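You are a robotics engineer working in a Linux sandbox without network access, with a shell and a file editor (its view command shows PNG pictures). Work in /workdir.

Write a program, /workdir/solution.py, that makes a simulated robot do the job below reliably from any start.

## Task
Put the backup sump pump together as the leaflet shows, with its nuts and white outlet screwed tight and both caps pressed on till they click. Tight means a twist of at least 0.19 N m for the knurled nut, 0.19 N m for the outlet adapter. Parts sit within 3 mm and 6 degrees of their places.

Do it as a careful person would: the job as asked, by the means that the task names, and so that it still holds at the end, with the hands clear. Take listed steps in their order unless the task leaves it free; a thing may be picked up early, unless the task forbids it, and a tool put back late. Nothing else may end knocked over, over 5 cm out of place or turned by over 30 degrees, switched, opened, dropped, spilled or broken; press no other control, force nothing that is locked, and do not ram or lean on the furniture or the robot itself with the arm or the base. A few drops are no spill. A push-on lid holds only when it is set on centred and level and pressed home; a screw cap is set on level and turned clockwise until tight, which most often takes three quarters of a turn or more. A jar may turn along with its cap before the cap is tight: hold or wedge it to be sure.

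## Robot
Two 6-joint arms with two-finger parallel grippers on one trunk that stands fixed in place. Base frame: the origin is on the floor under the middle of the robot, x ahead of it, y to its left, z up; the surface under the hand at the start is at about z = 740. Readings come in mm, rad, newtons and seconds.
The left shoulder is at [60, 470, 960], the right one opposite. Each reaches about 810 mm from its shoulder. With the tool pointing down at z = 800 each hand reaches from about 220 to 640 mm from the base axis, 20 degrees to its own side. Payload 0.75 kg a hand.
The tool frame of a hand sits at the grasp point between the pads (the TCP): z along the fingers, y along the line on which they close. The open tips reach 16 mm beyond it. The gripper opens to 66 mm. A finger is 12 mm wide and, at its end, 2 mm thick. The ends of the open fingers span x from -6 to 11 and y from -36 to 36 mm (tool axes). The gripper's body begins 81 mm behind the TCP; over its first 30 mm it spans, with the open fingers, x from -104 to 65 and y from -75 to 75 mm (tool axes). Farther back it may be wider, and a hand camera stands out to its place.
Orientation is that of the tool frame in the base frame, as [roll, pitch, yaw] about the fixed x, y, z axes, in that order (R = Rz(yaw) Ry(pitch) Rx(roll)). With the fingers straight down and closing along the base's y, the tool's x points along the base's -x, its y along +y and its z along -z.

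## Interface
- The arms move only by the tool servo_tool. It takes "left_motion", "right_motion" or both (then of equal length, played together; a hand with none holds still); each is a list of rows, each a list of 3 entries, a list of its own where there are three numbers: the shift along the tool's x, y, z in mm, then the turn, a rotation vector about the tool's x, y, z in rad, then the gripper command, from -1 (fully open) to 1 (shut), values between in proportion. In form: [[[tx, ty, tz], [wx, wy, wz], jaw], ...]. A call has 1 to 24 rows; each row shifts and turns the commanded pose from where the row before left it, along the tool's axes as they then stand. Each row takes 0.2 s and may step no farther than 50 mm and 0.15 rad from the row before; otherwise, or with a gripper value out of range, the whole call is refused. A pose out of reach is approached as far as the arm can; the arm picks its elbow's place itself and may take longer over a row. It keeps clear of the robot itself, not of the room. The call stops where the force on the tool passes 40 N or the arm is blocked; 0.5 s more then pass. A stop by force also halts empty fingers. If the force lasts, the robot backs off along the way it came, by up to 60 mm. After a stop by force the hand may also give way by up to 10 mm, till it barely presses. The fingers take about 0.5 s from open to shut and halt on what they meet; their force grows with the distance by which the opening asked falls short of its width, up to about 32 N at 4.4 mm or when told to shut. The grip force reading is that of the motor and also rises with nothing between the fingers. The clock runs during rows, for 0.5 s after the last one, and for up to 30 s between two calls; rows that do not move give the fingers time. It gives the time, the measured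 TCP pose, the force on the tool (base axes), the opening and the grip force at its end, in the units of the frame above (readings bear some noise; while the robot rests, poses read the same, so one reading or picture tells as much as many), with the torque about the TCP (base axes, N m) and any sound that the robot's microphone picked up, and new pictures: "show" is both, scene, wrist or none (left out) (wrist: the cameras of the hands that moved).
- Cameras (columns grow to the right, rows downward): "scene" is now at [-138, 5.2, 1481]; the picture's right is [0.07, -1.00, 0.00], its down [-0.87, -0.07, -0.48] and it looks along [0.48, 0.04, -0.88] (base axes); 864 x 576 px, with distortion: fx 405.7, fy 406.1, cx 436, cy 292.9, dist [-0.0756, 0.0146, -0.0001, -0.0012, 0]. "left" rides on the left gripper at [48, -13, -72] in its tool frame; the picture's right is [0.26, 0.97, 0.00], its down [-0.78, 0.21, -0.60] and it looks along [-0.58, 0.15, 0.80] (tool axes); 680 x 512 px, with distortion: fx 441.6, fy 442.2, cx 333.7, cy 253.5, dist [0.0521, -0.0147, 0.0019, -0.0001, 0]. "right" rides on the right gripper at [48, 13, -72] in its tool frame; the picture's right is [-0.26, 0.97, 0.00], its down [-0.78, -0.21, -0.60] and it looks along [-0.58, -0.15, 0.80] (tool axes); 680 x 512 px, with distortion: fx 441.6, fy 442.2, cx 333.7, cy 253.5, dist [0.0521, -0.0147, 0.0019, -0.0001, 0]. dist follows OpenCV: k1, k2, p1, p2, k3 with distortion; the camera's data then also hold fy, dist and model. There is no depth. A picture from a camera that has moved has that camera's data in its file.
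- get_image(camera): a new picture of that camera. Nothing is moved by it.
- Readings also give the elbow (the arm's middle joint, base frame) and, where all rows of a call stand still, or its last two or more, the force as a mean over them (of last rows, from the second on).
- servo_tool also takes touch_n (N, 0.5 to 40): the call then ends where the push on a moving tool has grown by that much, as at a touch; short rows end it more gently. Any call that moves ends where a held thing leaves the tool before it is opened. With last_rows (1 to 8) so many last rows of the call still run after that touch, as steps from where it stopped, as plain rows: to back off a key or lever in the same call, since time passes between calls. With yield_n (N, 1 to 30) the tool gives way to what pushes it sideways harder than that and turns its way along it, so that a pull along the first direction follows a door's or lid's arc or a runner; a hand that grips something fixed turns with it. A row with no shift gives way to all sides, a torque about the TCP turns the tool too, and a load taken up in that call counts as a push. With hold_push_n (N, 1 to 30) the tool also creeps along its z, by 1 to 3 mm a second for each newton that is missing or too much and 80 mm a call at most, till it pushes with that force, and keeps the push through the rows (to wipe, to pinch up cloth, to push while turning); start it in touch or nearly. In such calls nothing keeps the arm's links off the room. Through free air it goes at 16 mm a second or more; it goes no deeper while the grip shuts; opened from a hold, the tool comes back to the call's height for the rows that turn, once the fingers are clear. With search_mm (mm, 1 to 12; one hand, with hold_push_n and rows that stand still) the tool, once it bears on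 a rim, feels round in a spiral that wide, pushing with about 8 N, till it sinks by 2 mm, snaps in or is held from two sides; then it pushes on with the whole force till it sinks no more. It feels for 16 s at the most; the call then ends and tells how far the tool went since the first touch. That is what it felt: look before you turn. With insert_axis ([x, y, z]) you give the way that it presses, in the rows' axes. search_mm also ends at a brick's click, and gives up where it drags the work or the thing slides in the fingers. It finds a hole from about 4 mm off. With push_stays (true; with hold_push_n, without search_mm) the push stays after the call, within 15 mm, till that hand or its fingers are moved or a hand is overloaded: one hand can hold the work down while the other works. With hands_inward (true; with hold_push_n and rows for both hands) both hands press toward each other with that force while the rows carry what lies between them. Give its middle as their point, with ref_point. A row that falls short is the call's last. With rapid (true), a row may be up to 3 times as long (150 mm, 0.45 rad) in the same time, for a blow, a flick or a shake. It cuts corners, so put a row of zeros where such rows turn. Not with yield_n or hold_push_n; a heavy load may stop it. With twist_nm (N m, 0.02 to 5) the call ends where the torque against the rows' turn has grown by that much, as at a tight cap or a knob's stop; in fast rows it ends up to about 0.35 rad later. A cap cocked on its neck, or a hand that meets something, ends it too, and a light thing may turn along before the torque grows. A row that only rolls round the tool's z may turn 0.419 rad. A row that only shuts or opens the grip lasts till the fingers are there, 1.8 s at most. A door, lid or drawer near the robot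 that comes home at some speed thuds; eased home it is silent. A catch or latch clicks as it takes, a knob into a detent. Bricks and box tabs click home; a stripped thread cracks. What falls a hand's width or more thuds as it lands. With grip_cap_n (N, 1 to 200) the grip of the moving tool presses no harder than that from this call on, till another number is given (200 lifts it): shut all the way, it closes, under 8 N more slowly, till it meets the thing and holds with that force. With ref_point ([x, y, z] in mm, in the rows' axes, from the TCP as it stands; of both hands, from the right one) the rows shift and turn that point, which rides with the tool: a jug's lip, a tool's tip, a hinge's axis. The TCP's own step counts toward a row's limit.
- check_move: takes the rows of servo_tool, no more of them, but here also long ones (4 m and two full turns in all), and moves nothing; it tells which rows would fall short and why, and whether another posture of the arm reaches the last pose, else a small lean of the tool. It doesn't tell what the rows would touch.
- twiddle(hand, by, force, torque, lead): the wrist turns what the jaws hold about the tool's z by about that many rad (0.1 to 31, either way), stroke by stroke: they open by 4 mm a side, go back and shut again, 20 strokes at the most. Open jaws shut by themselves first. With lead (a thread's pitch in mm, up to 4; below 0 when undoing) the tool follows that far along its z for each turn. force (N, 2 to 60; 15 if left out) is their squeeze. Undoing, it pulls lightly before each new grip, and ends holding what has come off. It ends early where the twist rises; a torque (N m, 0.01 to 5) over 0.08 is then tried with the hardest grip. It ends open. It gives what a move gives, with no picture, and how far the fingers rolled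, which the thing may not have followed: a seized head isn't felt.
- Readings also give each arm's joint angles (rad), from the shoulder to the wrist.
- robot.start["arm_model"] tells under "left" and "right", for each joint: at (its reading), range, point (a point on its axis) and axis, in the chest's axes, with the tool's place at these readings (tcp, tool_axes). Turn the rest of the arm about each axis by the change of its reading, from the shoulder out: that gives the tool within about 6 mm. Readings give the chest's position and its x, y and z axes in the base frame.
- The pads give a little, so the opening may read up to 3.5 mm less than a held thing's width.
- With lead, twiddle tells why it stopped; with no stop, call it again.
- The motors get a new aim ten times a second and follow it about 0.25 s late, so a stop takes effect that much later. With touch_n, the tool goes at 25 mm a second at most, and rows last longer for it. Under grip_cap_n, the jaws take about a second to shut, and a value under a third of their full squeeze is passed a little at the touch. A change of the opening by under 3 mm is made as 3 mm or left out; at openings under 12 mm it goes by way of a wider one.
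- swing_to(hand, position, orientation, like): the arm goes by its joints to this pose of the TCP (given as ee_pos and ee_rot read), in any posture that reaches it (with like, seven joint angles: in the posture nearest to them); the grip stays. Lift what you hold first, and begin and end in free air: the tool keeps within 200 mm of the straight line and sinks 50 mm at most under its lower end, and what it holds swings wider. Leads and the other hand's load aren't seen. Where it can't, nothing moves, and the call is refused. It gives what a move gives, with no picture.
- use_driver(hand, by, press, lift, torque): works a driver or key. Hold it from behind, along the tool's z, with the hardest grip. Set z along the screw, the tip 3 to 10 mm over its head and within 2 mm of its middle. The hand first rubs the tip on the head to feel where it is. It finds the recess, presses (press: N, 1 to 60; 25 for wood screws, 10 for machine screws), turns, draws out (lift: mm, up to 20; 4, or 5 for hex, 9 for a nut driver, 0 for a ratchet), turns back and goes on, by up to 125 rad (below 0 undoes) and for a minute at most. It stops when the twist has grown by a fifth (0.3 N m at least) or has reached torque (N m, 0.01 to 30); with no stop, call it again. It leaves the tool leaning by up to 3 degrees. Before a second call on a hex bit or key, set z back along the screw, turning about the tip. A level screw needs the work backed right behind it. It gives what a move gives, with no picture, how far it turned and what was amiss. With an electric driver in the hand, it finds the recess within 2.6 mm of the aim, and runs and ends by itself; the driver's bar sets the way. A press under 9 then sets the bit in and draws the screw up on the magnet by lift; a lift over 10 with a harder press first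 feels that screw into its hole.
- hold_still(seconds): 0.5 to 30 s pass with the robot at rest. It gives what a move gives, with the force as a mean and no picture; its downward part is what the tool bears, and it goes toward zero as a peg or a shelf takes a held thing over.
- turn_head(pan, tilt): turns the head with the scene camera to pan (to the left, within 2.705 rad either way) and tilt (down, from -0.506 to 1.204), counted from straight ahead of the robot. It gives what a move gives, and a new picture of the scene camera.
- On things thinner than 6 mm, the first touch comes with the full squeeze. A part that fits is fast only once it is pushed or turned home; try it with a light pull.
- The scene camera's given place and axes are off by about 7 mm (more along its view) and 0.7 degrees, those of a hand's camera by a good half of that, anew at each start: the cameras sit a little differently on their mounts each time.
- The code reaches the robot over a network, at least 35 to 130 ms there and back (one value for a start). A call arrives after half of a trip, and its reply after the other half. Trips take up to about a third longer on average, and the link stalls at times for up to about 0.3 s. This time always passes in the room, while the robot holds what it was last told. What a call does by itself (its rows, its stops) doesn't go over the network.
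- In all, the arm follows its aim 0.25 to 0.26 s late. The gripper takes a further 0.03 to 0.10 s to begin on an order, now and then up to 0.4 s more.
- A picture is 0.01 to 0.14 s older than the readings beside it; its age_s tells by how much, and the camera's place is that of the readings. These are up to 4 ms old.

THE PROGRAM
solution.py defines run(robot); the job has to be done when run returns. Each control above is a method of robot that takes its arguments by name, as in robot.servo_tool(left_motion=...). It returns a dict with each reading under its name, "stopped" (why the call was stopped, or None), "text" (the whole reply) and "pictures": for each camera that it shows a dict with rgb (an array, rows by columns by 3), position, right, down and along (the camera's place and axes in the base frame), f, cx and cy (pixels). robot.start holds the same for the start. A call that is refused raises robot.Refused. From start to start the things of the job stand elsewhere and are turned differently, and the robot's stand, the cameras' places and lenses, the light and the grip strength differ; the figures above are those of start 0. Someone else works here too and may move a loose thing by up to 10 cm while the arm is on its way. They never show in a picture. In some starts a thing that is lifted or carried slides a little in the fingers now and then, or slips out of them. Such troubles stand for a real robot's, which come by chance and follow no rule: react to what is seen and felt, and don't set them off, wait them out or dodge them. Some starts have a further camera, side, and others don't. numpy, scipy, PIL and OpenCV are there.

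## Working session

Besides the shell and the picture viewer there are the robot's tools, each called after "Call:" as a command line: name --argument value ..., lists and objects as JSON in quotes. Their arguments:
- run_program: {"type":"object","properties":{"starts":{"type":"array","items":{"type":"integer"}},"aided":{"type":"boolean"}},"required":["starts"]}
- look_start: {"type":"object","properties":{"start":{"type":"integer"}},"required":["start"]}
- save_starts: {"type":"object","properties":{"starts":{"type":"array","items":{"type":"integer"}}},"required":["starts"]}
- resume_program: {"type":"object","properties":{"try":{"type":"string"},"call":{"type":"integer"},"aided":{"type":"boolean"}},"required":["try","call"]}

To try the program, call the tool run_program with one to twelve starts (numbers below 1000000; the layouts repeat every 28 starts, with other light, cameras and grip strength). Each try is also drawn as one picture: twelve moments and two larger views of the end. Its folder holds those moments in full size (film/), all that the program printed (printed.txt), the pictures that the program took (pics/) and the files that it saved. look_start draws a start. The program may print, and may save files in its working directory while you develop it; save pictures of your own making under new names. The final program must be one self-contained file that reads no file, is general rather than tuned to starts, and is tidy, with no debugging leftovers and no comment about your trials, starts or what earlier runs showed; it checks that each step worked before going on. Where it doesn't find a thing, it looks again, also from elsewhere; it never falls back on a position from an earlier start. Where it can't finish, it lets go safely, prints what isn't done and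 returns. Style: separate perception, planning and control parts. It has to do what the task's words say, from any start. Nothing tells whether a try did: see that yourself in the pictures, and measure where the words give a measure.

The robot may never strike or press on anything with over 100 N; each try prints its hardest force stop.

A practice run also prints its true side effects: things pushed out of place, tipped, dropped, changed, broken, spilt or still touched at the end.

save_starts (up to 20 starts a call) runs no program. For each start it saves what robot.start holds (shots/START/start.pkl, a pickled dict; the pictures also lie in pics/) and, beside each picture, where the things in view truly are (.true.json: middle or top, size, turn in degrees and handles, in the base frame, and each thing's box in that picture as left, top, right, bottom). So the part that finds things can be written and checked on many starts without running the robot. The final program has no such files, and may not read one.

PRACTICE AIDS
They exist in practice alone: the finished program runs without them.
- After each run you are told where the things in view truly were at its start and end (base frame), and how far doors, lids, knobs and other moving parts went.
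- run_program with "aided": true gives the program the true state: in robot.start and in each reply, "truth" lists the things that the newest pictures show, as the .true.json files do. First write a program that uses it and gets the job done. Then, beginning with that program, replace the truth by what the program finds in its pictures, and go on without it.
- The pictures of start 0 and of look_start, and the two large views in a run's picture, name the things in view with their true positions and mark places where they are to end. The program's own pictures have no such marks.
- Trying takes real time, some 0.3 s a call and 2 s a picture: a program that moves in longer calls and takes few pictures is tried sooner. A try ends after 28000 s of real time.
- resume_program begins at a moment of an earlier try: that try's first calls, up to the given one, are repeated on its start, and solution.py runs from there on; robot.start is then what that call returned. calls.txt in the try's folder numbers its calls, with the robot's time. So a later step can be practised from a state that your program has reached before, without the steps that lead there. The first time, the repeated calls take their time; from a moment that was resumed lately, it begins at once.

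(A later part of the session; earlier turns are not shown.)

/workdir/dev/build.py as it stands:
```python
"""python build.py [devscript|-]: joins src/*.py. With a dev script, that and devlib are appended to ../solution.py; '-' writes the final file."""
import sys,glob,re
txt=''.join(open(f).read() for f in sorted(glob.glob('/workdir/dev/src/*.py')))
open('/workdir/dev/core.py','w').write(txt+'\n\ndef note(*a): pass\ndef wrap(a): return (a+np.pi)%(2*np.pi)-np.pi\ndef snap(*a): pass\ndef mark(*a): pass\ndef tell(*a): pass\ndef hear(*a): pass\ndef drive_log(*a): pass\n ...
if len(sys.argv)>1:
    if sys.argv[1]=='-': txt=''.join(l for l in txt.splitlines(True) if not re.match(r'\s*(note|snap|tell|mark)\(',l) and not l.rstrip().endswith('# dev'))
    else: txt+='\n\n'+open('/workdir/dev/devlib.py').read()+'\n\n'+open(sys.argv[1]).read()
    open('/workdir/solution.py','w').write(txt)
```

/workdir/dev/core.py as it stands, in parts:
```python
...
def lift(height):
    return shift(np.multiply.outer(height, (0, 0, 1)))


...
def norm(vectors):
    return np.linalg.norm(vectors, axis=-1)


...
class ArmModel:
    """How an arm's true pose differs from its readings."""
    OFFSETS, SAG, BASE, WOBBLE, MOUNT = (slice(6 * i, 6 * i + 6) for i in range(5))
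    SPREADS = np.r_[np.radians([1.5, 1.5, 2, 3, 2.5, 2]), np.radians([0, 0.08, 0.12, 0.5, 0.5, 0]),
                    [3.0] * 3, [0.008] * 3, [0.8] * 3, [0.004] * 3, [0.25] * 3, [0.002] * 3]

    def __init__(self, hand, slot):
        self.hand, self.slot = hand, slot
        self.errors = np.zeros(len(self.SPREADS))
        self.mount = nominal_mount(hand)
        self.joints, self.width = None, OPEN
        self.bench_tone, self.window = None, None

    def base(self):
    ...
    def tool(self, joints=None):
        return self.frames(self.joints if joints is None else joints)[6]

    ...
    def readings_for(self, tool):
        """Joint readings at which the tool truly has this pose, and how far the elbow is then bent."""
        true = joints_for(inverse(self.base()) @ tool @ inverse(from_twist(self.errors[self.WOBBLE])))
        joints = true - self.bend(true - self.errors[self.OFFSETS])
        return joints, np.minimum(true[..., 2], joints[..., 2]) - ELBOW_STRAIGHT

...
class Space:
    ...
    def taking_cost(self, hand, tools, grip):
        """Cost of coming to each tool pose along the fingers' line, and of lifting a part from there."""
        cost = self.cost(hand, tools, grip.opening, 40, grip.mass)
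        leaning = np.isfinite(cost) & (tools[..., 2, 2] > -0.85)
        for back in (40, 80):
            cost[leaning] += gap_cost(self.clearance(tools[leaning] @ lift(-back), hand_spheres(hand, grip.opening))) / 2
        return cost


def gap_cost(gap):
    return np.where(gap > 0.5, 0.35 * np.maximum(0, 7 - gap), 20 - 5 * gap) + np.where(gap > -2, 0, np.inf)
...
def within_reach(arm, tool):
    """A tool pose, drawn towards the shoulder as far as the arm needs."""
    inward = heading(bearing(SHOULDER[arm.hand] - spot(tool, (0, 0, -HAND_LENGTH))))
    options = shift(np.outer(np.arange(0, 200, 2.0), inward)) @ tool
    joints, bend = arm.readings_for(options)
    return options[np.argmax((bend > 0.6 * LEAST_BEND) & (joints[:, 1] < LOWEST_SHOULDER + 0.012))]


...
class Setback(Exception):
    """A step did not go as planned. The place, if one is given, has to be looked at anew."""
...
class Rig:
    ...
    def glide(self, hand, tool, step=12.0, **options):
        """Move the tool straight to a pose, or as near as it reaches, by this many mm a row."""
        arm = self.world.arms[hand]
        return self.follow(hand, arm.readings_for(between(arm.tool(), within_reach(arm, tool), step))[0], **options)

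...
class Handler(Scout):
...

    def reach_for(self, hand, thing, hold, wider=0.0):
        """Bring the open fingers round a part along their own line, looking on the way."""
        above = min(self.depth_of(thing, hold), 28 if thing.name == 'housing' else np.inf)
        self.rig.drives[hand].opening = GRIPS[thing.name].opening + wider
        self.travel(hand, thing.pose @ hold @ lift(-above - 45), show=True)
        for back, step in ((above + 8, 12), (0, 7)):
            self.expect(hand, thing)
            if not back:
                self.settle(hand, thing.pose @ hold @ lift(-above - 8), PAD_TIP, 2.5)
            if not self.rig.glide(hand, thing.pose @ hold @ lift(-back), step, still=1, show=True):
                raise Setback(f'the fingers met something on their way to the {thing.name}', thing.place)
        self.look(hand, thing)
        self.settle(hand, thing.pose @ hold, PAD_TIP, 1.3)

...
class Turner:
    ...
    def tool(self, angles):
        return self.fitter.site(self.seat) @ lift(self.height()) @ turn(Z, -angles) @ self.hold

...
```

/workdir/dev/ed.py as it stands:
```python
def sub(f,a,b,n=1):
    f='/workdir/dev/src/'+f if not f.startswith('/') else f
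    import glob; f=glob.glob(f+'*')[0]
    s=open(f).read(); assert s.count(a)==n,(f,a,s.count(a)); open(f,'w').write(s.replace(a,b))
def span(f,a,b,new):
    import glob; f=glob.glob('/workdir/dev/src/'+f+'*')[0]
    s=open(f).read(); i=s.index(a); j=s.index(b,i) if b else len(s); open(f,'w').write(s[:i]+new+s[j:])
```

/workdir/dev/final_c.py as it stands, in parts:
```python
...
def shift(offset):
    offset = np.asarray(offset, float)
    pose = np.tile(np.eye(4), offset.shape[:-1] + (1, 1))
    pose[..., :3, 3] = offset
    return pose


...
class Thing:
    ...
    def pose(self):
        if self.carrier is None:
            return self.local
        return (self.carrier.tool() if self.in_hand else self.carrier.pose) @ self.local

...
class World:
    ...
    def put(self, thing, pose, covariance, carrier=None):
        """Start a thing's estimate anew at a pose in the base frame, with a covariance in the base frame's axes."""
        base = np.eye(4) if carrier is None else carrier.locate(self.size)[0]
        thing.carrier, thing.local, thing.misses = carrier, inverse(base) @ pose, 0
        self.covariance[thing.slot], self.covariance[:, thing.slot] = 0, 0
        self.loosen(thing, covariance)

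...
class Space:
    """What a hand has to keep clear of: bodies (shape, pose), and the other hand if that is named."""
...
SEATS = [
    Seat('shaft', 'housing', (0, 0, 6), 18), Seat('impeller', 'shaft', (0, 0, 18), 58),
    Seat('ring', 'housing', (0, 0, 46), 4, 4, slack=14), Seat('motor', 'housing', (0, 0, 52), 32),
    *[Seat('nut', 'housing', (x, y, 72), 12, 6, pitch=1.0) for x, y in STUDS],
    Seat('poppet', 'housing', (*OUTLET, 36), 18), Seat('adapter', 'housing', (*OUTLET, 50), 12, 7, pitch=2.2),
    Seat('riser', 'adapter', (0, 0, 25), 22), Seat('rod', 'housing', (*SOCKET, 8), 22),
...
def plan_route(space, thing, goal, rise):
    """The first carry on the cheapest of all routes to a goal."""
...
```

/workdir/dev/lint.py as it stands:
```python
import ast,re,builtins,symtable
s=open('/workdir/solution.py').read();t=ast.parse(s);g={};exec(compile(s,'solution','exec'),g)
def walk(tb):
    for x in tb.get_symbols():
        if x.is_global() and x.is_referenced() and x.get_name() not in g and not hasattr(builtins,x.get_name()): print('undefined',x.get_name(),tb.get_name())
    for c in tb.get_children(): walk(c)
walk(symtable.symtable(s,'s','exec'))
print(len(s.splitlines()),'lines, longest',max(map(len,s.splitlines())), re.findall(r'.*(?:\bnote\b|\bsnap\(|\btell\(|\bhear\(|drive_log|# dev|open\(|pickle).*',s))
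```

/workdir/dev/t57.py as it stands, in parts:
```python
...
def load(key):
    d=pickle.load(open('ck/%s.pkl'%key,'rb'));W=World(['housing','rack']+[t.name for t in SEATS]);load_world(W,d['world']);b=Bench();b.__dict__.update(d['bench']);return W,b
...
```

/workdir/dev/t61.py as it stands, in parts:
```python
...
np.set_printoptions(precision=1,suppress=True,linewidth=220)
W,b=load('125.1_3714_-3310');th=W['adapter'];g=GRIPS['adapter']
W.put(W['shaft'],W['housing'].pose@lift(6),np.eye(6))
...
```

```bash
cd /workdir/dev; rm -rf src_c_backup; cp -r src src_c_backup; python build.py; (OMP_NUM_THREADS=1 python t18.py all > t18_before.txt 2>&1 &) ; sleep 5; cat > /tmp/e.py <<'EOF'
from ed import *
sub('40','''    """How an arm's true pose differs from its readings."""''','''    """How an arm's true pose differs from its readings, and the postures that it was kept from."""''')
sub('40','''        self.bench_tone, self.window = None, None
''','''        self.bench_tone, self.window, self.denied = None, None, []
''')
sub('50','''        """Cost of coming to each tool pose along the fingers' line, and of lifting a part from there."""
        cost = self.cost(hand, tools, grip.opening, 40, grip.mass)
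''','''        """Cost of coming to each tool pose along the fingers' line, and of lifting a part from there.

        Postures with the shoulder near its end cost more, and so do those like one that the arm was kept from.
        """
        arm = self.world.arms[hand]
        joints = arm.readings_for(tools)[0]
        cost = self.cost(hand, tools, grip.opening, 40, grip.mass) + 60 * np.maximum(0, joints[..., 1] - 1.13)
        cost += 15 * sum(norm((joints - denied)[..., :3]) < 0.15 for denied in arm.denied)
''')
sub('70','''    def reach_for(self, hand, thing, hold, wider=0.0):
''','''    def approach(self, hand, thing, tool, step):
        """Move the open fingers towards a part. If the arm is held back, note the posture and do not push on."""
        arm = self.arms[hand]
        goal = within_reach(arm, tool)
        if not self.rig.glide(hand, goal, step, still=1, show=True) or norm((arm.tool() - goal)[:3, 3]) > 12:
            arm.denied.append(arm.readings_for(tool)[0])
            raise Setback(f'the {hand} arm was held back on its way to the {thing.name}', thing.place)

    def reach_for(self, hand, thing, hold, wider=0.0):
''')
sub('70','''            if not self.rig.glide(hand, thing.pose @ hold @ lift(-back), step, still=1, show=True):
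                raise Setback(f'the fingers met something on their way to the {thing.name}', thing.place)
''','''            self.approach(hand, thing, thing.pose @ hold @ lift(-back), step)
''')
EOF
PYTHONPATH=. python /tmp/e.py && python build.py && OMP_NUM_THREADS=1 timeout 560 python t18.py all > t18_after.txt 2>&1; diff <(sed -E 's/ [0-9.]+s$//' t18_before.txt) <(sed -E 's/ [0-9.]+s$//' t18_after.txt); wc -l t18_*.txt
```

```text
22c22
<      sha:r34=5 imp:l0=0 rin:l0=19 mot:l29=7 nut:l0=0(l120/0) nut:l14=1(l100/0) nut:l10=0(l120/0) pop:r10=2 ada:r10=1(l140/0) ris:l18=1 rod:r75H13 bum:l14=4 flo:r0>l10=1 cap:l44=9 sto:r18>l0=0
---
>      sha:r34=5 imp:l0=0 rin:l0=19 mot:l29=7 nut:l0=0(l120/0) nut:l14=1(l100/0) nut:l10=0(l120/0) pop:r10=2 ada:r10=1(l140/0) ris:l18=1 rod:r75H13 bum:l14=4 flo:r0>l10=1 cap:l44=12 sto:r18>l0=0
24c24
<      sha:r63H17 imp:l0=0 rin:l0=19 mot:l0=8 nut:l10=1(l120/0) nut:l0=0(l100/0) nut:l0=0(l120/0) pop:r27=4 ada:r44=6(l140/0) ris:l27=2 rod:r75H12 bum:r27>l27=3 flo:r0>l0=0 cap:l0=1 sto:r0>l0=0
---
>      sha:r44H17 imp:l0=0 rin:l0=19 mot:l0=8 nut:l10=1(l120/0) nut:l0=0(l100/0) nut:l0=0(l120/0) pop:r27=4 ada:r44=7(l140/0) ris:l27=2 rod:r75H12 bum:r27>l27=3 flo:r0>l0=0 cap:l0=1 sto:r0>l0=0
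34c34
<      sha:r18=1 imp:l0=0 rin:l0=18 mot:l27=11 nut:r18=2(l80/10) nut:l0=0(l100/0) nut:l0=0(l120/0) pop:r0=2 ada:r14=1(r140/0) ris:r0=0 rod:r75H12 bum:r40>l44=5 flo:r29>l27=4 cap:l44=9 sto:l0=0
---
>      sha:r18=1 imp:l0=0 rin:l0=18 mot:l27=11 nut:r18=2(l80/10) nut:l0=0(l100/0) nut:l0=0(l120/0) pop:r0=2 ada:r14=1(r140/0) ris:r0=0 rod:r75H12 bum:r40>l44=5 flo:r29>l27=4 cap:l44=12 sto:l0=0
42c42
<      sha:r44H15 imp:l0=0 rin:l0=19 mot:l27=7 nut:l10=1(l120/0) nut:l27=2(l100/0) nut:l0=0(l120/0) pop:{rod 24}{right bench 20}{lean65 q[ 0.65  1.08  0.96 -1.23  1.27  1.96] at [ 344. -382.]}r34=4 ada:r27=2(l140/10) ris:r29=2 rod:r85H11 bum:r0>l27=3 flo:r10>l0=0 cap:l29=4 sto:l0=0
---
>      sha:r44H15 imp:l0=0 rin:l0=19 mot:l27=7 nut:l10=1(l120/0) nut:l27=2(l100/0) nut:l0=0(l120/0) pop:{rod 29}{right bench 20}{lean65 q[ 0.65  1.08  0.96 -1.23  1.27  1.96] at [ 344. -382.]}r34=4 ada:r27=2(l140/10) ris:r29=2 rod:r85H11 bum:r0>l27=3 flo:r10>l0=0 cap:l29=4 sto:l0=0
46c46
<      sha:r54H24 imp:l0=0 rin:l0=18 mot:l44=12 nut:l0=0(l120/0) nut:l0=0(l100/0) nut:l0=0(l120/0) pop:{rod inf}{right bench 21}{lean45 q[ 0.54  1.    0.9  -0.79  0.8   1.24] at [ 496. -112.]}r48=9 ada:r27=2(l140/0) ris:r44=3 rod:r85H11 bum:r18>l27=3 flo:r10>l27=2 cap:l29=4 sto:l18=2
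---
>      sha:r54H26 imp:l0=0 rin:l0=18 mot:l44=12 nut:l0=0(l120/0) nut:l0=0(l100/0) nut:l0=0(l120/0) pop:{rod inf}{right bench 21}{lean45 q[ 0.54  1.    0.9  -0.79  0.8   1.24] at [ 496. -112.]}r54=12 ada:r27=2(l140/0) ris:r44=3 rod:r85H11 bum:r18>l27=3 flo:r10>l27=2 cap:l29=4 sto:l18=2
50c50
<      sha:r34=6 imp:l27=2 rin:l0=19 mot:l29=5 nut:r40>l0=0(l100/0) nut:l10=1(l120/0) nut:r44=3(l120/0) pop:l40=6 ada:r0>l0=0(l140/0) ris:r0>l10=0 rod:r14=5 bum:r27=3 flo:r27=2 cap:l0=1 sto:r27=2
---
>      sha:r34=6 imp:l27=2 rin:l0=19 mot:l29=5 nut:r48>l0=0(l100/0) nut:l10=1(l120/0) nut:r44=3(l120/0) pop:l48=7 ada:r0>l0=0(l140/0) ris:r0>l10=0 rod:r14=5 bum:r27=3 flo:r27=2 cap:l0=1 sto:r27=2
54c54
<      sha:r34=5 imp:l0=0 rin:l0=19 mot:l34=16 nut:l10=1(l75/10) nut:l0=0(l100/0) nut:l0=0(l120/0) pop:r27=21 ada:r10=1(r140/0) ris:r10=0 rod:r75H12 bum:r34>l27=3 flo:r0>l18=1 cap:l0=1 sto:r0>l0=0
---
>      sha:r34=5 imp:l0=0 rin:l0=19 mot:l34=16 nut:l10=1(l75/10) nut:l0=0(l100/0) nut:l0=0(l120/0) pop:{rod 25}{right bench 20}{lean55 q[ 0.55  1.11  0.78 -0.98  1.41  1.85] at [ 398. -400.]}r34=4 ada:r10=1(r140/0) ris:r10=0 rod:r85H11 bum:r34>l27=3 flo:r0>l18=1 cap:l0=1 sto:r0>l0=0
   56 t18_after.txt
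   56 t18_before.txt
  112 total
```

```bash
cd /workdir/dev; cat > /tmp/e.py <<'EOF'
from ed import *
sub('50','''        Postures with the shoulder near its end cost more, and so do those like one that the arm was kept from.
        """
        arm = self.world.arms[hand]
        joints = arm.readings_for(tools)[0]
        cost = self.cost(hand, tools, grip.opening, 40, grip.mass) + 60 * np.maximum(0, joints[..., 1] - 1.13)
        cost += 15 * sum(norm((joints - denied)[..., :3]) < 0.15 for denied in arm.denied)
''','''        Postures like one that the arm was kept from cost more.
        """
        arm, cost = self.world.arms[hand], self.cost(hand, tools, grip.opening, 40, grip.mass)
        for denied in arm.denied:
            cost += 15 * (norm((arm.readings_for(tools)[0] - denied)[..., :3]) < 0.15)
''')
EOF
PYTHONPATH=. python /tmp/e.py && python build.py - && python lint.py; cp ../solution.py final_d.py; diff final_c.py final_d.py; cat > t63.py <<'EOF'
from vis import *
from t57 import load
W,b=load('125.1_3714_-3310');th=W['adapter'];seat=next(s for s in SEATS if s.name==th.name)
W.put(W['housing'],shift((425-501,3,0))@W['housing'].pose,np.eye(6));W.put(W['shaft'],W['housing'].pose@lift(6),np.eye(6))
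for k in range(3):
    leg=plan_route(Space(W,b),th,W['housing'].pose@shift(seat.place)@lift(seat.release),30);a=W.arms[leg.hand];q=a.readings_for(th.pose@leg.hold)[0]
    print(leg.hand,leg.to,round(leg.cost,1),np.degrees(q).round());a.denied.append(q)
EOF
python t63.py
```

```text
undefined hand top
undefined side top
undefined x top
undefined y top
undefined radius top
undefined name top
2887 lines, longest 140 ['        """Move the open fingers towards a part. If the arm is held back, note the posture and do not push on."""']
729c729
<     """How an arm's true pose differs from its readings."""
---
>     """How an arm's true pose differs from its readings, and the postures that it was kept from."""
739c739
<         self.bench_tone, self.window = None, None
---
>         self.bench_tone, self.window, self.denied = None, None, []
1495,1496c1495,1501
<         """Cost of coming to each tool pose along the fingers' line, and of lifting a part from there."""
<         cost = self.cost(hand, tools, grip.opening, 40, grip.mass)
---
>         """Cost of coming to each tool pose along the fingers' line, and of lifting a part from there.
> 
>         Postures like one that the arm was kept from cost more.
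>         """
>         arm, cost = self.world.arms[hand], self.cost(hand, tools, grip.opening, 40, grip.mass)
>         for denied in arm.denied:
>             cost += 15 * (norm((arm.readings_for(tools)[0] - denied)[..., :3]) < 0.15)
2310a2316,2323
>     def approach(self, hand, thing, tool, step):
>         """Move the open fingers towards a part. If the arm is held back, note the posture and do not push on."""
>         arm = self.arms[hand]
>         goal = within_reach(arm, tool)
>         if not self.rig.glide(hand, goal, step, still=1, show=True) or norm((arm.tool() - goal)[:3, 3]) > 12:
>             arm.denied.append(arm.readings_for(tool)[0])
>             raise Setback(f'the {hand} arm was held back on its way to the {thing.name}', thing.place)
> 
2320,2321c2333
<             if not self.rig.glide(hand, thing.pose @ hold @ lift(-back), step, still=1, show=True):
<                 raise Setback(f'the fingers met something on their way to the {thing.name}', thing.place)
---
>             self.approach(hand, thing, thing.pose @ hold @ lift(-back), step)
right goal 6.4 [  31.   66.   44.  -45.   42. -108.]
right goal 7.7 [  26.   68.   33.  -15.   49. -147.]
right bench 9.6 [ 24.  59.  56. -13.  21.  19.]
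```

Call:
run_program --starts '[1027,1034,1035,1036,1037,1038]'

```text
start 1027: the program ran to its end; ended at 1581 s after 642 calls; force stops 0; side effects: none; picture: runs/061_start1027/film.png
truly, at the start (base frame, mm): pump housing middle [501.0, 81.0, 782.0], turned -95.0 degrees; impeller shaft middle [590.0, -145.0, 782.0], turned -90.0 degrees; impeller middle [348.0, 470.0, 766.0], turned -54.0 degrees; seal ring middle [375.0, 335.0, 755.0], turned -90.0 degrees; pump motor middle [653.0, 397.0, 776.0], turned 148.0 degrees; check poppet middle [453.0, -257.0, 759.0], turned 25.0 degrees; riser pipe middle [620.0, -370.0, 780.0], turned 35.0 degrees; float rod middle [590.0, -265.0, 811.0], turned -90.0 degrees; float bumper middle [514.0, -101.0, 747.0], turned 83.0 degrees; float middle [479.0, -162.0, 765.0], turned -39.0 degrees; knurled nut middle [384.0, 236.0, 748.0], turned -95.0 degrees; knurled nut middle [379.0, -143.0, 748.0], turned 45.0 degrees; knurled nut middle [319.0, 205.0, 748.0], turned 90.0 degrees; terminal cap middle [497.0, 485.0, 750.0], turned 60.0 degrees; outlet adapter middle [710.0, -205.0, 763.0], turned -136.0 degrees; float stop middle [317.0, 45.0, 749.0], turned 54.0 degrees
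truly, at the end (base frame, mm): pump housing middle [428.0, 128.0, 782.0], turned -92.0 degrees; impeller middle [428.0, 135.0, 790.0], turned -77.0 degrees; seal ring middle [429.0, 135.0, 789.0], turned -65.0 degrees; pump motor middle [439.0, 133.0, 828.0], turned -92.0 degrees; check poppet middle [425.0, 17.0, 795.0], turned 126.0 degrees; riser pipe middle [424.0, 16.0, 855.0], turned 122.0 degrees; float rod middle [432.0, 250.0, 815.0], turned -50.0 degrees; float middle [432.0, 250.0, 809.0], turned 31.0 degrees; knurled nut middle [398.0, 191.0, 820.0], turned -92.0 degrees; knurled nut middle [394.0, 80.0, 820.0], turned 140.0 degrees; knurled nut middle [492.0, 132.0, 820.0], turned 90.0 degrees; terminal cap middle [429.0, 134.0, 864.0], turned 28.0 degrees; outlet adapter middle [424.0, 16.0, 814.0], turned -100.0 degrees; float stop middle [432.0, 250.0, 882.0], turned 87.0 degrees
Setback: the housing is not seen where it should be.
The nut withstands 0.31 N m.
The nut withstands 0.30 N m.
The nut withstands 0.38 N m.
The nut withstands 0.31 N m.
The nut withstands 0.39 N m.
The nut withstands 0.46 N m.
Setback: the right arm was held back on its way to the adapter.
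The adapter withstands 0.34 N m.
Setback: the cap is not seen where it should be.
The pump is together; 2 clicks were heard.

start 1034: the program ran to its end; ended at 1997 s after 817 calls; force stops 5, the hardest at 40 N; side effects: none; picture: runs/061_start1034/film.png
truly, at the start (base frame, mm): pump housing middle [582.0, 32.0, 782.0], turned -98.0 degrees; impeller shaft middle [640.0, -195.0, 782.0], turned -90.0 degrees; impeller middle [553.0, 476.0, 766.0], turned 4.0 degrees; seal ring middle [387.0, 221.0, 749.0], turned -90.0 degrees; pump motor middle [737.0, 327.0, 776.0], turned -80.0 degrees; check poppet middle [735.0, -330.0, 759.0], turned 63.0 degrees; riser pipe middle [443.0, -118.0, 780.0], turned 107.0 degrees; float rod middle [640.0, -315.0, 811.0], turned -90.0 degrees; float bumper middle [697.0, -242.0, 747.0], turned 140.0 degrees; float middle [521.0, -410.0, 765.0], turned -83.0 degrees; knurled nut middle [457.0, 378.0, 748.0], turned 112.0 degrees; knurled nut middle [441.0, 77.0, 748.0], turned -49.0 degrees; knurled nut middle [366.0, 15.0, 748.0], turned 94.0 degrees; terminal cap middle [548.0, 327.0, 750.0], turned 154.0 degrees; outlet adapter middle [404.0, -260.0, 763.0], turned -160.0 degrees; float stop middle [473.0, -258.0, 749.0], turned 16.0 degrees
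truly, at the end (base frame, mm): pump housing middle [475.0, 86.0, 782.0], turned -85.0 degrees; impeller shaft middle [475.0, 92.0, 784.0], turned -27.0 degrees; impeller middle [475.0, 92.0, 790.0], turned -23.0 degrees; seal ring middle [476.0, 92.0, 789.0], turned -87.0 degrees; pump motor middle [484.0, 93.0, 828.0], turned -85.0 degrees; check poppet middle [485.0, -26.0, 795.0], turned 7.0 degrees; riser pipe middle [485.0, -26.0, 855.0], turned 149.0 degrees; float rod middle [465.0, 207.0, 815.0], turned 77.0 degrees; float bumper middle [464.0, 207.0, 777.0], turned 48.0 degrees; float middle [464.0, 207.0, 809.0], turned -11.0 degrees; knurled nut middle [538.0, 97.0, 820.0], turned -166.0 degrees; knurled nut middle [448.0, 34.0, 820.0], turned -63.0 degrees; knurled nut middle [438.0, 144.0, 820.0], turned 161.0 degrees; terminal cap middle [474.0, 92.0, 864.0], turned 106.0 degrees; outlet adapter middle [485.0, -26.0, 814.0], turned 11.0 degrees; float stop middle [465.0, 207.0, 882.0], turned 85.0 degrees
The nut withstands 0.29 N m.
The nut withstands 0.31 N m.
The nut withstands 0.36 N m.
The nut withstands 0.30 N m.
The nut withstands 0.42 N m.
The nut withstands 0.32 N m.
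The adapter withstands 0.34 N m.
The pump is together; 2 clicks were heard.

start 1035: the program ran to its end; ended at 1552 s after 646 calls; force stops 0; side effects: none; picture: runs/061_start1035/film.png
truly, at the start (base frame, mm): pump housing middle [485.0, 153.0, 782.0], turned -91.0 degrees; impeller shaft middle [590.0, -45.0, 782.0], turned -90.0 degrees; impeller middle [452.0, 618.0, 766.0], turned 74.0 degrees; seal ring middle [375.0, 435.0, 755.0], turned -90.0 degrees; pump motor middle [567.0, 460.0, 776.0], turned -155.0 degrees; check poppet middle [297.0, -12.0, 759.0], turned 78.0 degrees; riser pipe middle [433.0, -118.0, 780.0], turned -180.0 degrees; float rod middle [590.0, -165.0, 811.0], turned -90.0 degrees; float bumper middle [503.0, -39.0, 747.0], turned 45.0 degrees; float middle [409.0, -224.0, 765.0], turned -168.0 degrees; knurled nut middle [620.0, 214.0, 748.0], turned 157.0 degrees; knurled nut middle [298.0, 185.0, 748.0], turned -49.0 degrees; knurled nut middle [304.0, -96.0, 748.0], turned -34.0 degrees; terminal cap middle [683.0, 599.0, 750.0], turned -143.0 degrees; outlet adapter middle [314.0, 109.0, 763.0], turned -68.0 degrees; float stop middle [343.0, -188.0, 749.0], turned 166.0 degrees
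truly, at the end (base frame, mm): pump housing middle [461.0, 169.0, 782.0], turned -88.0 degrees; impeller shaft middle [460.0, 175.0, 784.0], turned 0.0 degrees; impeller middle [460.0, 175.0, 791.0], turned -5.0 degrees; seal ring middle [461.0, 174.0, 789.0], turned -82.0 degrees; pump motor middle [471.0, 175.0, 828.0], turned -88.0 degrees; check poppet middle [464.0, 58.0, 795.0], turned 102.0 degrees; riser pipe middle [464.0, 56.0, 855.0], turned 137.0 degrees; float rod middle [457.0, 291.0, 815.0], turned 47.0 degrees; float bumper middle [457.0, 291.0, 777.0], turned 84.0 degrees; float middle [457.0, 290.0, 809.0], turned -114.0 degrees; knurled nut middle [430.0, 118.0, 820.0], turned -75.0 degrees; knurled nut middle [524.0, 177.0, 820.0], turned -37.0 degrees; knurled nut middle [427.0, 229.0, 820.0], turned -45.0 degrees; terminal cap middle [461.0, 175.0, 864.0], turned 150.0 degrees; outlet adapter middle [464.0, 57.0, 814.0], turned 5.0 degrees; float stop middle [457.0, 291.0, 882.0], turned -94.0 degrees
Setback: the left arm was stopped on its way.
The nut withstands 0.30 N m.
The nut withstands 0.32 N m.
The nut withstands 0.29 N m.
The nut withstands 0.34 N m.
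The nut withstands 0.32 N m.
The nut withstands 0.29 N m.
The adapter withstands 0.38 N m.
The pump is together; 2 clicks were heard.

start 1036: the program ran to its end; ended at 1524 s after 628 calls; force stops 1, the hardest at 40 N; side effects: none; picture: runs/061_start1036/film.png
truly, at the start (base frame, mm): pump housing middle [444.0, -18.0, 782.0], turned 102.0 degrees; impeller shaft middle [590.0, -195.0, 782.0], turned -90.0 degrees; impeller middle [405.0, 451.0, 766.0], turned 157.0 degrees; seal ring middle [402.0, 302.0, 752.0], turned -90.0 degrees; pump motor middle [553.0, 235.0, 776.0], turned 73.0 degrees; check poppet middle [539.0, -438.0, 759.0], turned -144.0 degrees; riser pipe middle [481.0, -465.0, 780.0], turned 126.0 degrees; float rod middle [590.0, -315.0, 811.0], turned -90.0 degrees; float bumper middle [288.0, -32.0, 747.0], turned -90.0 degrees; float middle [422.0, -264.0, 765.0], turned 106.0 degrees; knurled nut middle [431.0, -199.0, 748.0], turned -77.0 degrees; knurled nut middle [603.0, -29.0, 748.0], turned -138.0 degrees; knurled nut middle [379.0, 194.0, 748.0], turned 156.0 degrees; terminal cap middle [667.0, 483.0, 750.0], turned -83.0 degrees; outlet adapter middle [510.0, -361.0, 763.0], turned 91.0 degrees; float stop middle [441.0, -356.0, 749.0], turned 31.0 degrees
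truly, at the end (base frame, mm): pump housing middle [372.0, 60.0, 782.0], turned 91.0 degrees; impeller shaft middle [372.0, 54.0, 784.0], turned -74.0 degrees; seal ring middle [372.0, 53.0, 789.0], turned -144.0 degrees; pump motor middle [362.0, 53.0, 828.0], turned 91.0 degrees; riser pipe middle [369.0, 172.0, 855.0], turned -23.0 degrees; float rod middle [375.0, -62.0, 815.0], turned -58.0 degrees; float middle [375.0, -62.0, 809.0], turned 106.0 degrees; knurled nut middle [405.0, -1.0, 820.0], turned -61.0 degrees; knurled nut middle [403.0, 110.0, 820.0], turned -137.0 degrees; knurled nut middle [308.0, 52.0, 820.0], turned 138.0 degrees; terminal cap middle [372.0, 53.0, 864.0], turned -136.0 degrees; outlet adapter middle [369.0, 172.0, 814.0], turned 0.0 degrees; float stop middle [375.0, -62.0, 882.0], turned 77.0 degrees; utility light switch middle [550.0, -646.0, 1204.0], turned to 50.0 degrees (shut 0.0, open 50.0)
truly, parts that move: utility light switch turns from 0 (shut) to 50 (open) degrees: 50 at the start, 50 to 50 on the way, 50 at the end
The nut withstands 0.32 N m.
The nut withstands 0.31 N m.
The nut withstands 0.40 N m.
The nut withstands 0.35 N m.
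The nut withstands 0.39 N m.
The nut withstands 0.32 N m.
The adapter withstands 0.36 N m.
The pump is together; 2 clicks were heard.

start 1037: the program ran to its end; ended at 1449 s after 585 calls; force stops 0; side effects: none; picture: runs/061_start1037/film.png
truly, at the start (base frame, mm): pump housing middle [476.0, 34.0, 782.0], turned -93.0 degrees; impeller shaft middle [590.0, -95.0, 782.0], turned -90.0 degrees; impeller middle [503.0, 483.0, 766.0], turned 18.0 degrees; seal ring middle [381.0, 365.0, 755.0], turned -93.0 degrees; pump motor middle [549.0, 280.0, 776.0], turned -179.0 degrees; check poppet middle [450.0, -204.0, 759.0], turned -95.0 degrees; riser pipe middle [391.0, -226.0, 780.0], turned -143.0 degrees; float rod middle [590.0, -215.0, 811.0], turned -90.0 degrees; float bumper middle [307.0, 120.0, 747.0], turned -2.0 degrees; float middle [311.0, 16.0, 765.0], turned -108.0 degrees; knurled nut middle [291.0, 228.0, 748.0], turned -58.0 degrees; knurled nut middle [435.0, -142.0, 748.0], turned 42.0 degrees; knurled nut middle [498.0, -191.0, 748.0], turned 124.0 degrees; terminal cap middle [761.0, 491.0, 750.0], turned -35.0 degrees; outlet adapter middle [508.0, -324.0, 763.0], turned 179.0 degrees; float stop middle [620.0, 86.0, 749.0], turned -52.0 degrees
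truly, at the end (base frame, mm): pump housing middle [423.0, 69.0, 782.0], turned -89.0 degrees; seal ring middle [423.0, 76.0, 789.0], turned -43.0 degrees; pump motor middle [432.0, 75.0, 828.0], turned -89.0 degrees; riser pipe middle [424.0, -43.0, 855.0], turned -67.0 degrees; float rod middle [422.0, 191.0, 815.0], turned 33.0 degrees; float middle [422.0, 191.0, 809.0], turned -160.0 degrees; knurled nut middle [486.0, 75.0, 820.0], turned 61.0 degrees; knurled nut middle [390.0, 130.0, 820.0], turned 81.0 degrees; knurled nut middle [391.0, 19.0, 820.0], turned 140.0 degrees; terminal cap middle [422.0, 75.0, 864.0], turned 31.0 degrees; outlet adapter middle [424.0, -43.0, 814.0], turned -168.0 degrees; float stop middle [422.0, 191.0, 882.0], turned -98.0 degrees; utility light switch middle [550.0, -546.0, 1204.0], turned to 50.0 degrees (shut 0.0, open 50.0)
truly, parts that move: utility light switch turns from 0 (shut) to 50 (open) degrees: 50 at the start, 50 to 50 on the way, 50 at the end
Setback: the left arm was stopped on its way.
The nut withstands 0.30 N m.
The nut withstands 0.40 N m.
The nut withstands 0.34 N m.
The nut withstands 0.34 N m.
The nut withstands 0.36 N m.
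The nut withstands 0.42 N m.
The adapter withstands 0.39 N m.
The pump is together; 2 clicks were heard.

start 1038: the program ran to its end; ended at 1552 s after 647 calls; force stops 0; side effects: none; picture: runs/061_start1038/film.png
truly, at the start (base frame, mm): pump housing middle [524.0, 106.0, 782.0], turned -92.0 degrees; impeller shaft middle [590.0, -95.0, 782.0], turned -90.0 degrees; impeller middle [422.0, 559.0, 766.0], turned -111.0 degrees; seal ring middle [369.0, 369.0, 755.0], turned -87.0 degrees; pump motor middle [534.0, 336.0, 776.0], turned -85.0 degrees; check poppet middle [391.0, -70.0, 759.0], turned -119.0 degrees; riser pipe middle [627.0, -164.0, 780.0], turned -40.0 degrees; float rod middle [590.0, -215.0, 811.0], turned -90.0 degrees; float bumper middle [376.0, 114.0, 747.0], turned -131.0 degrees; float middle [583.0, -383.0, 765.0], turned -144.0 degrees; knurled nut middle [649.0, 140.0, 748.0], turned 129.0 degrees; knurled nut middle [325.0, -39.0, 748.0], turned -113.0 degrees; knurled nut middle [333.0, -101.0, 748.0], turned -151.0 degrees; terminal cap middle [592.0, 495.0, 750.0], turned 33.0 degrees; outlet adapter middle [442.0, -158.0, 763.0], turned 6.0 degrees; float stop middle [512.0, -107.0, 749.0], turned -131.0 degrees
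truly, at the end (base frame, mm): pump housing middle [448.0, 160.0, 782.0], turned -89.0 degrees; impeller shaft middle [448.0, 166.0, 784.0], turned 13.0 degrees; impeller middle [448.0, 166.0, 792.0], turned 173.0 degrees; seal ring middle [448.0, 166.0, 789.0], turned -79.0 degrees; pump motor middle [458.0, 166.0, 828.0], turned -89.0 degrees; check poppet middle [451.0, 48.0, 795.0], turned -118.0 degrees; riser pipe middle [451.0, 48.0, 855.0], turned -3.0 degrees; float rod middle [445.0, 282.0, 815.0], turned -31.0 degrees; float middle [445.0, 282.0, 809.0], turned -23.0 degrees; knurled nut middle [417.0, 109.0, 820.0], turned -152.0 degrees; knurled nut middle [512.0, 167.0, 820.0], turned 56.0 degrees; knurled nut middle [414.0, 220.0, 820.0], turned 168.0 degrees; terminal cap middle [448.0, 166.0, 864.0], turned -25.0 degrees; outlet adapter middle [451.0, 48.0, 814.0], turned 65.0 degrees; float stop middle [445.0, 282.0, 882.0], turned -9.0 degrees
Setback: the ring is not on its seat.
The nut withstands 0.29 N m.
The nut withstands 0.33 N m.
The nut withstands 0.41 N m.
The nut withstands 0.39 N m.
The nut withstands 0.39 N m.
The nut withstands 0.44 N m.
The adapter withstands 0.56 N m.
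The pump is together; 2 clicks were heard.
```

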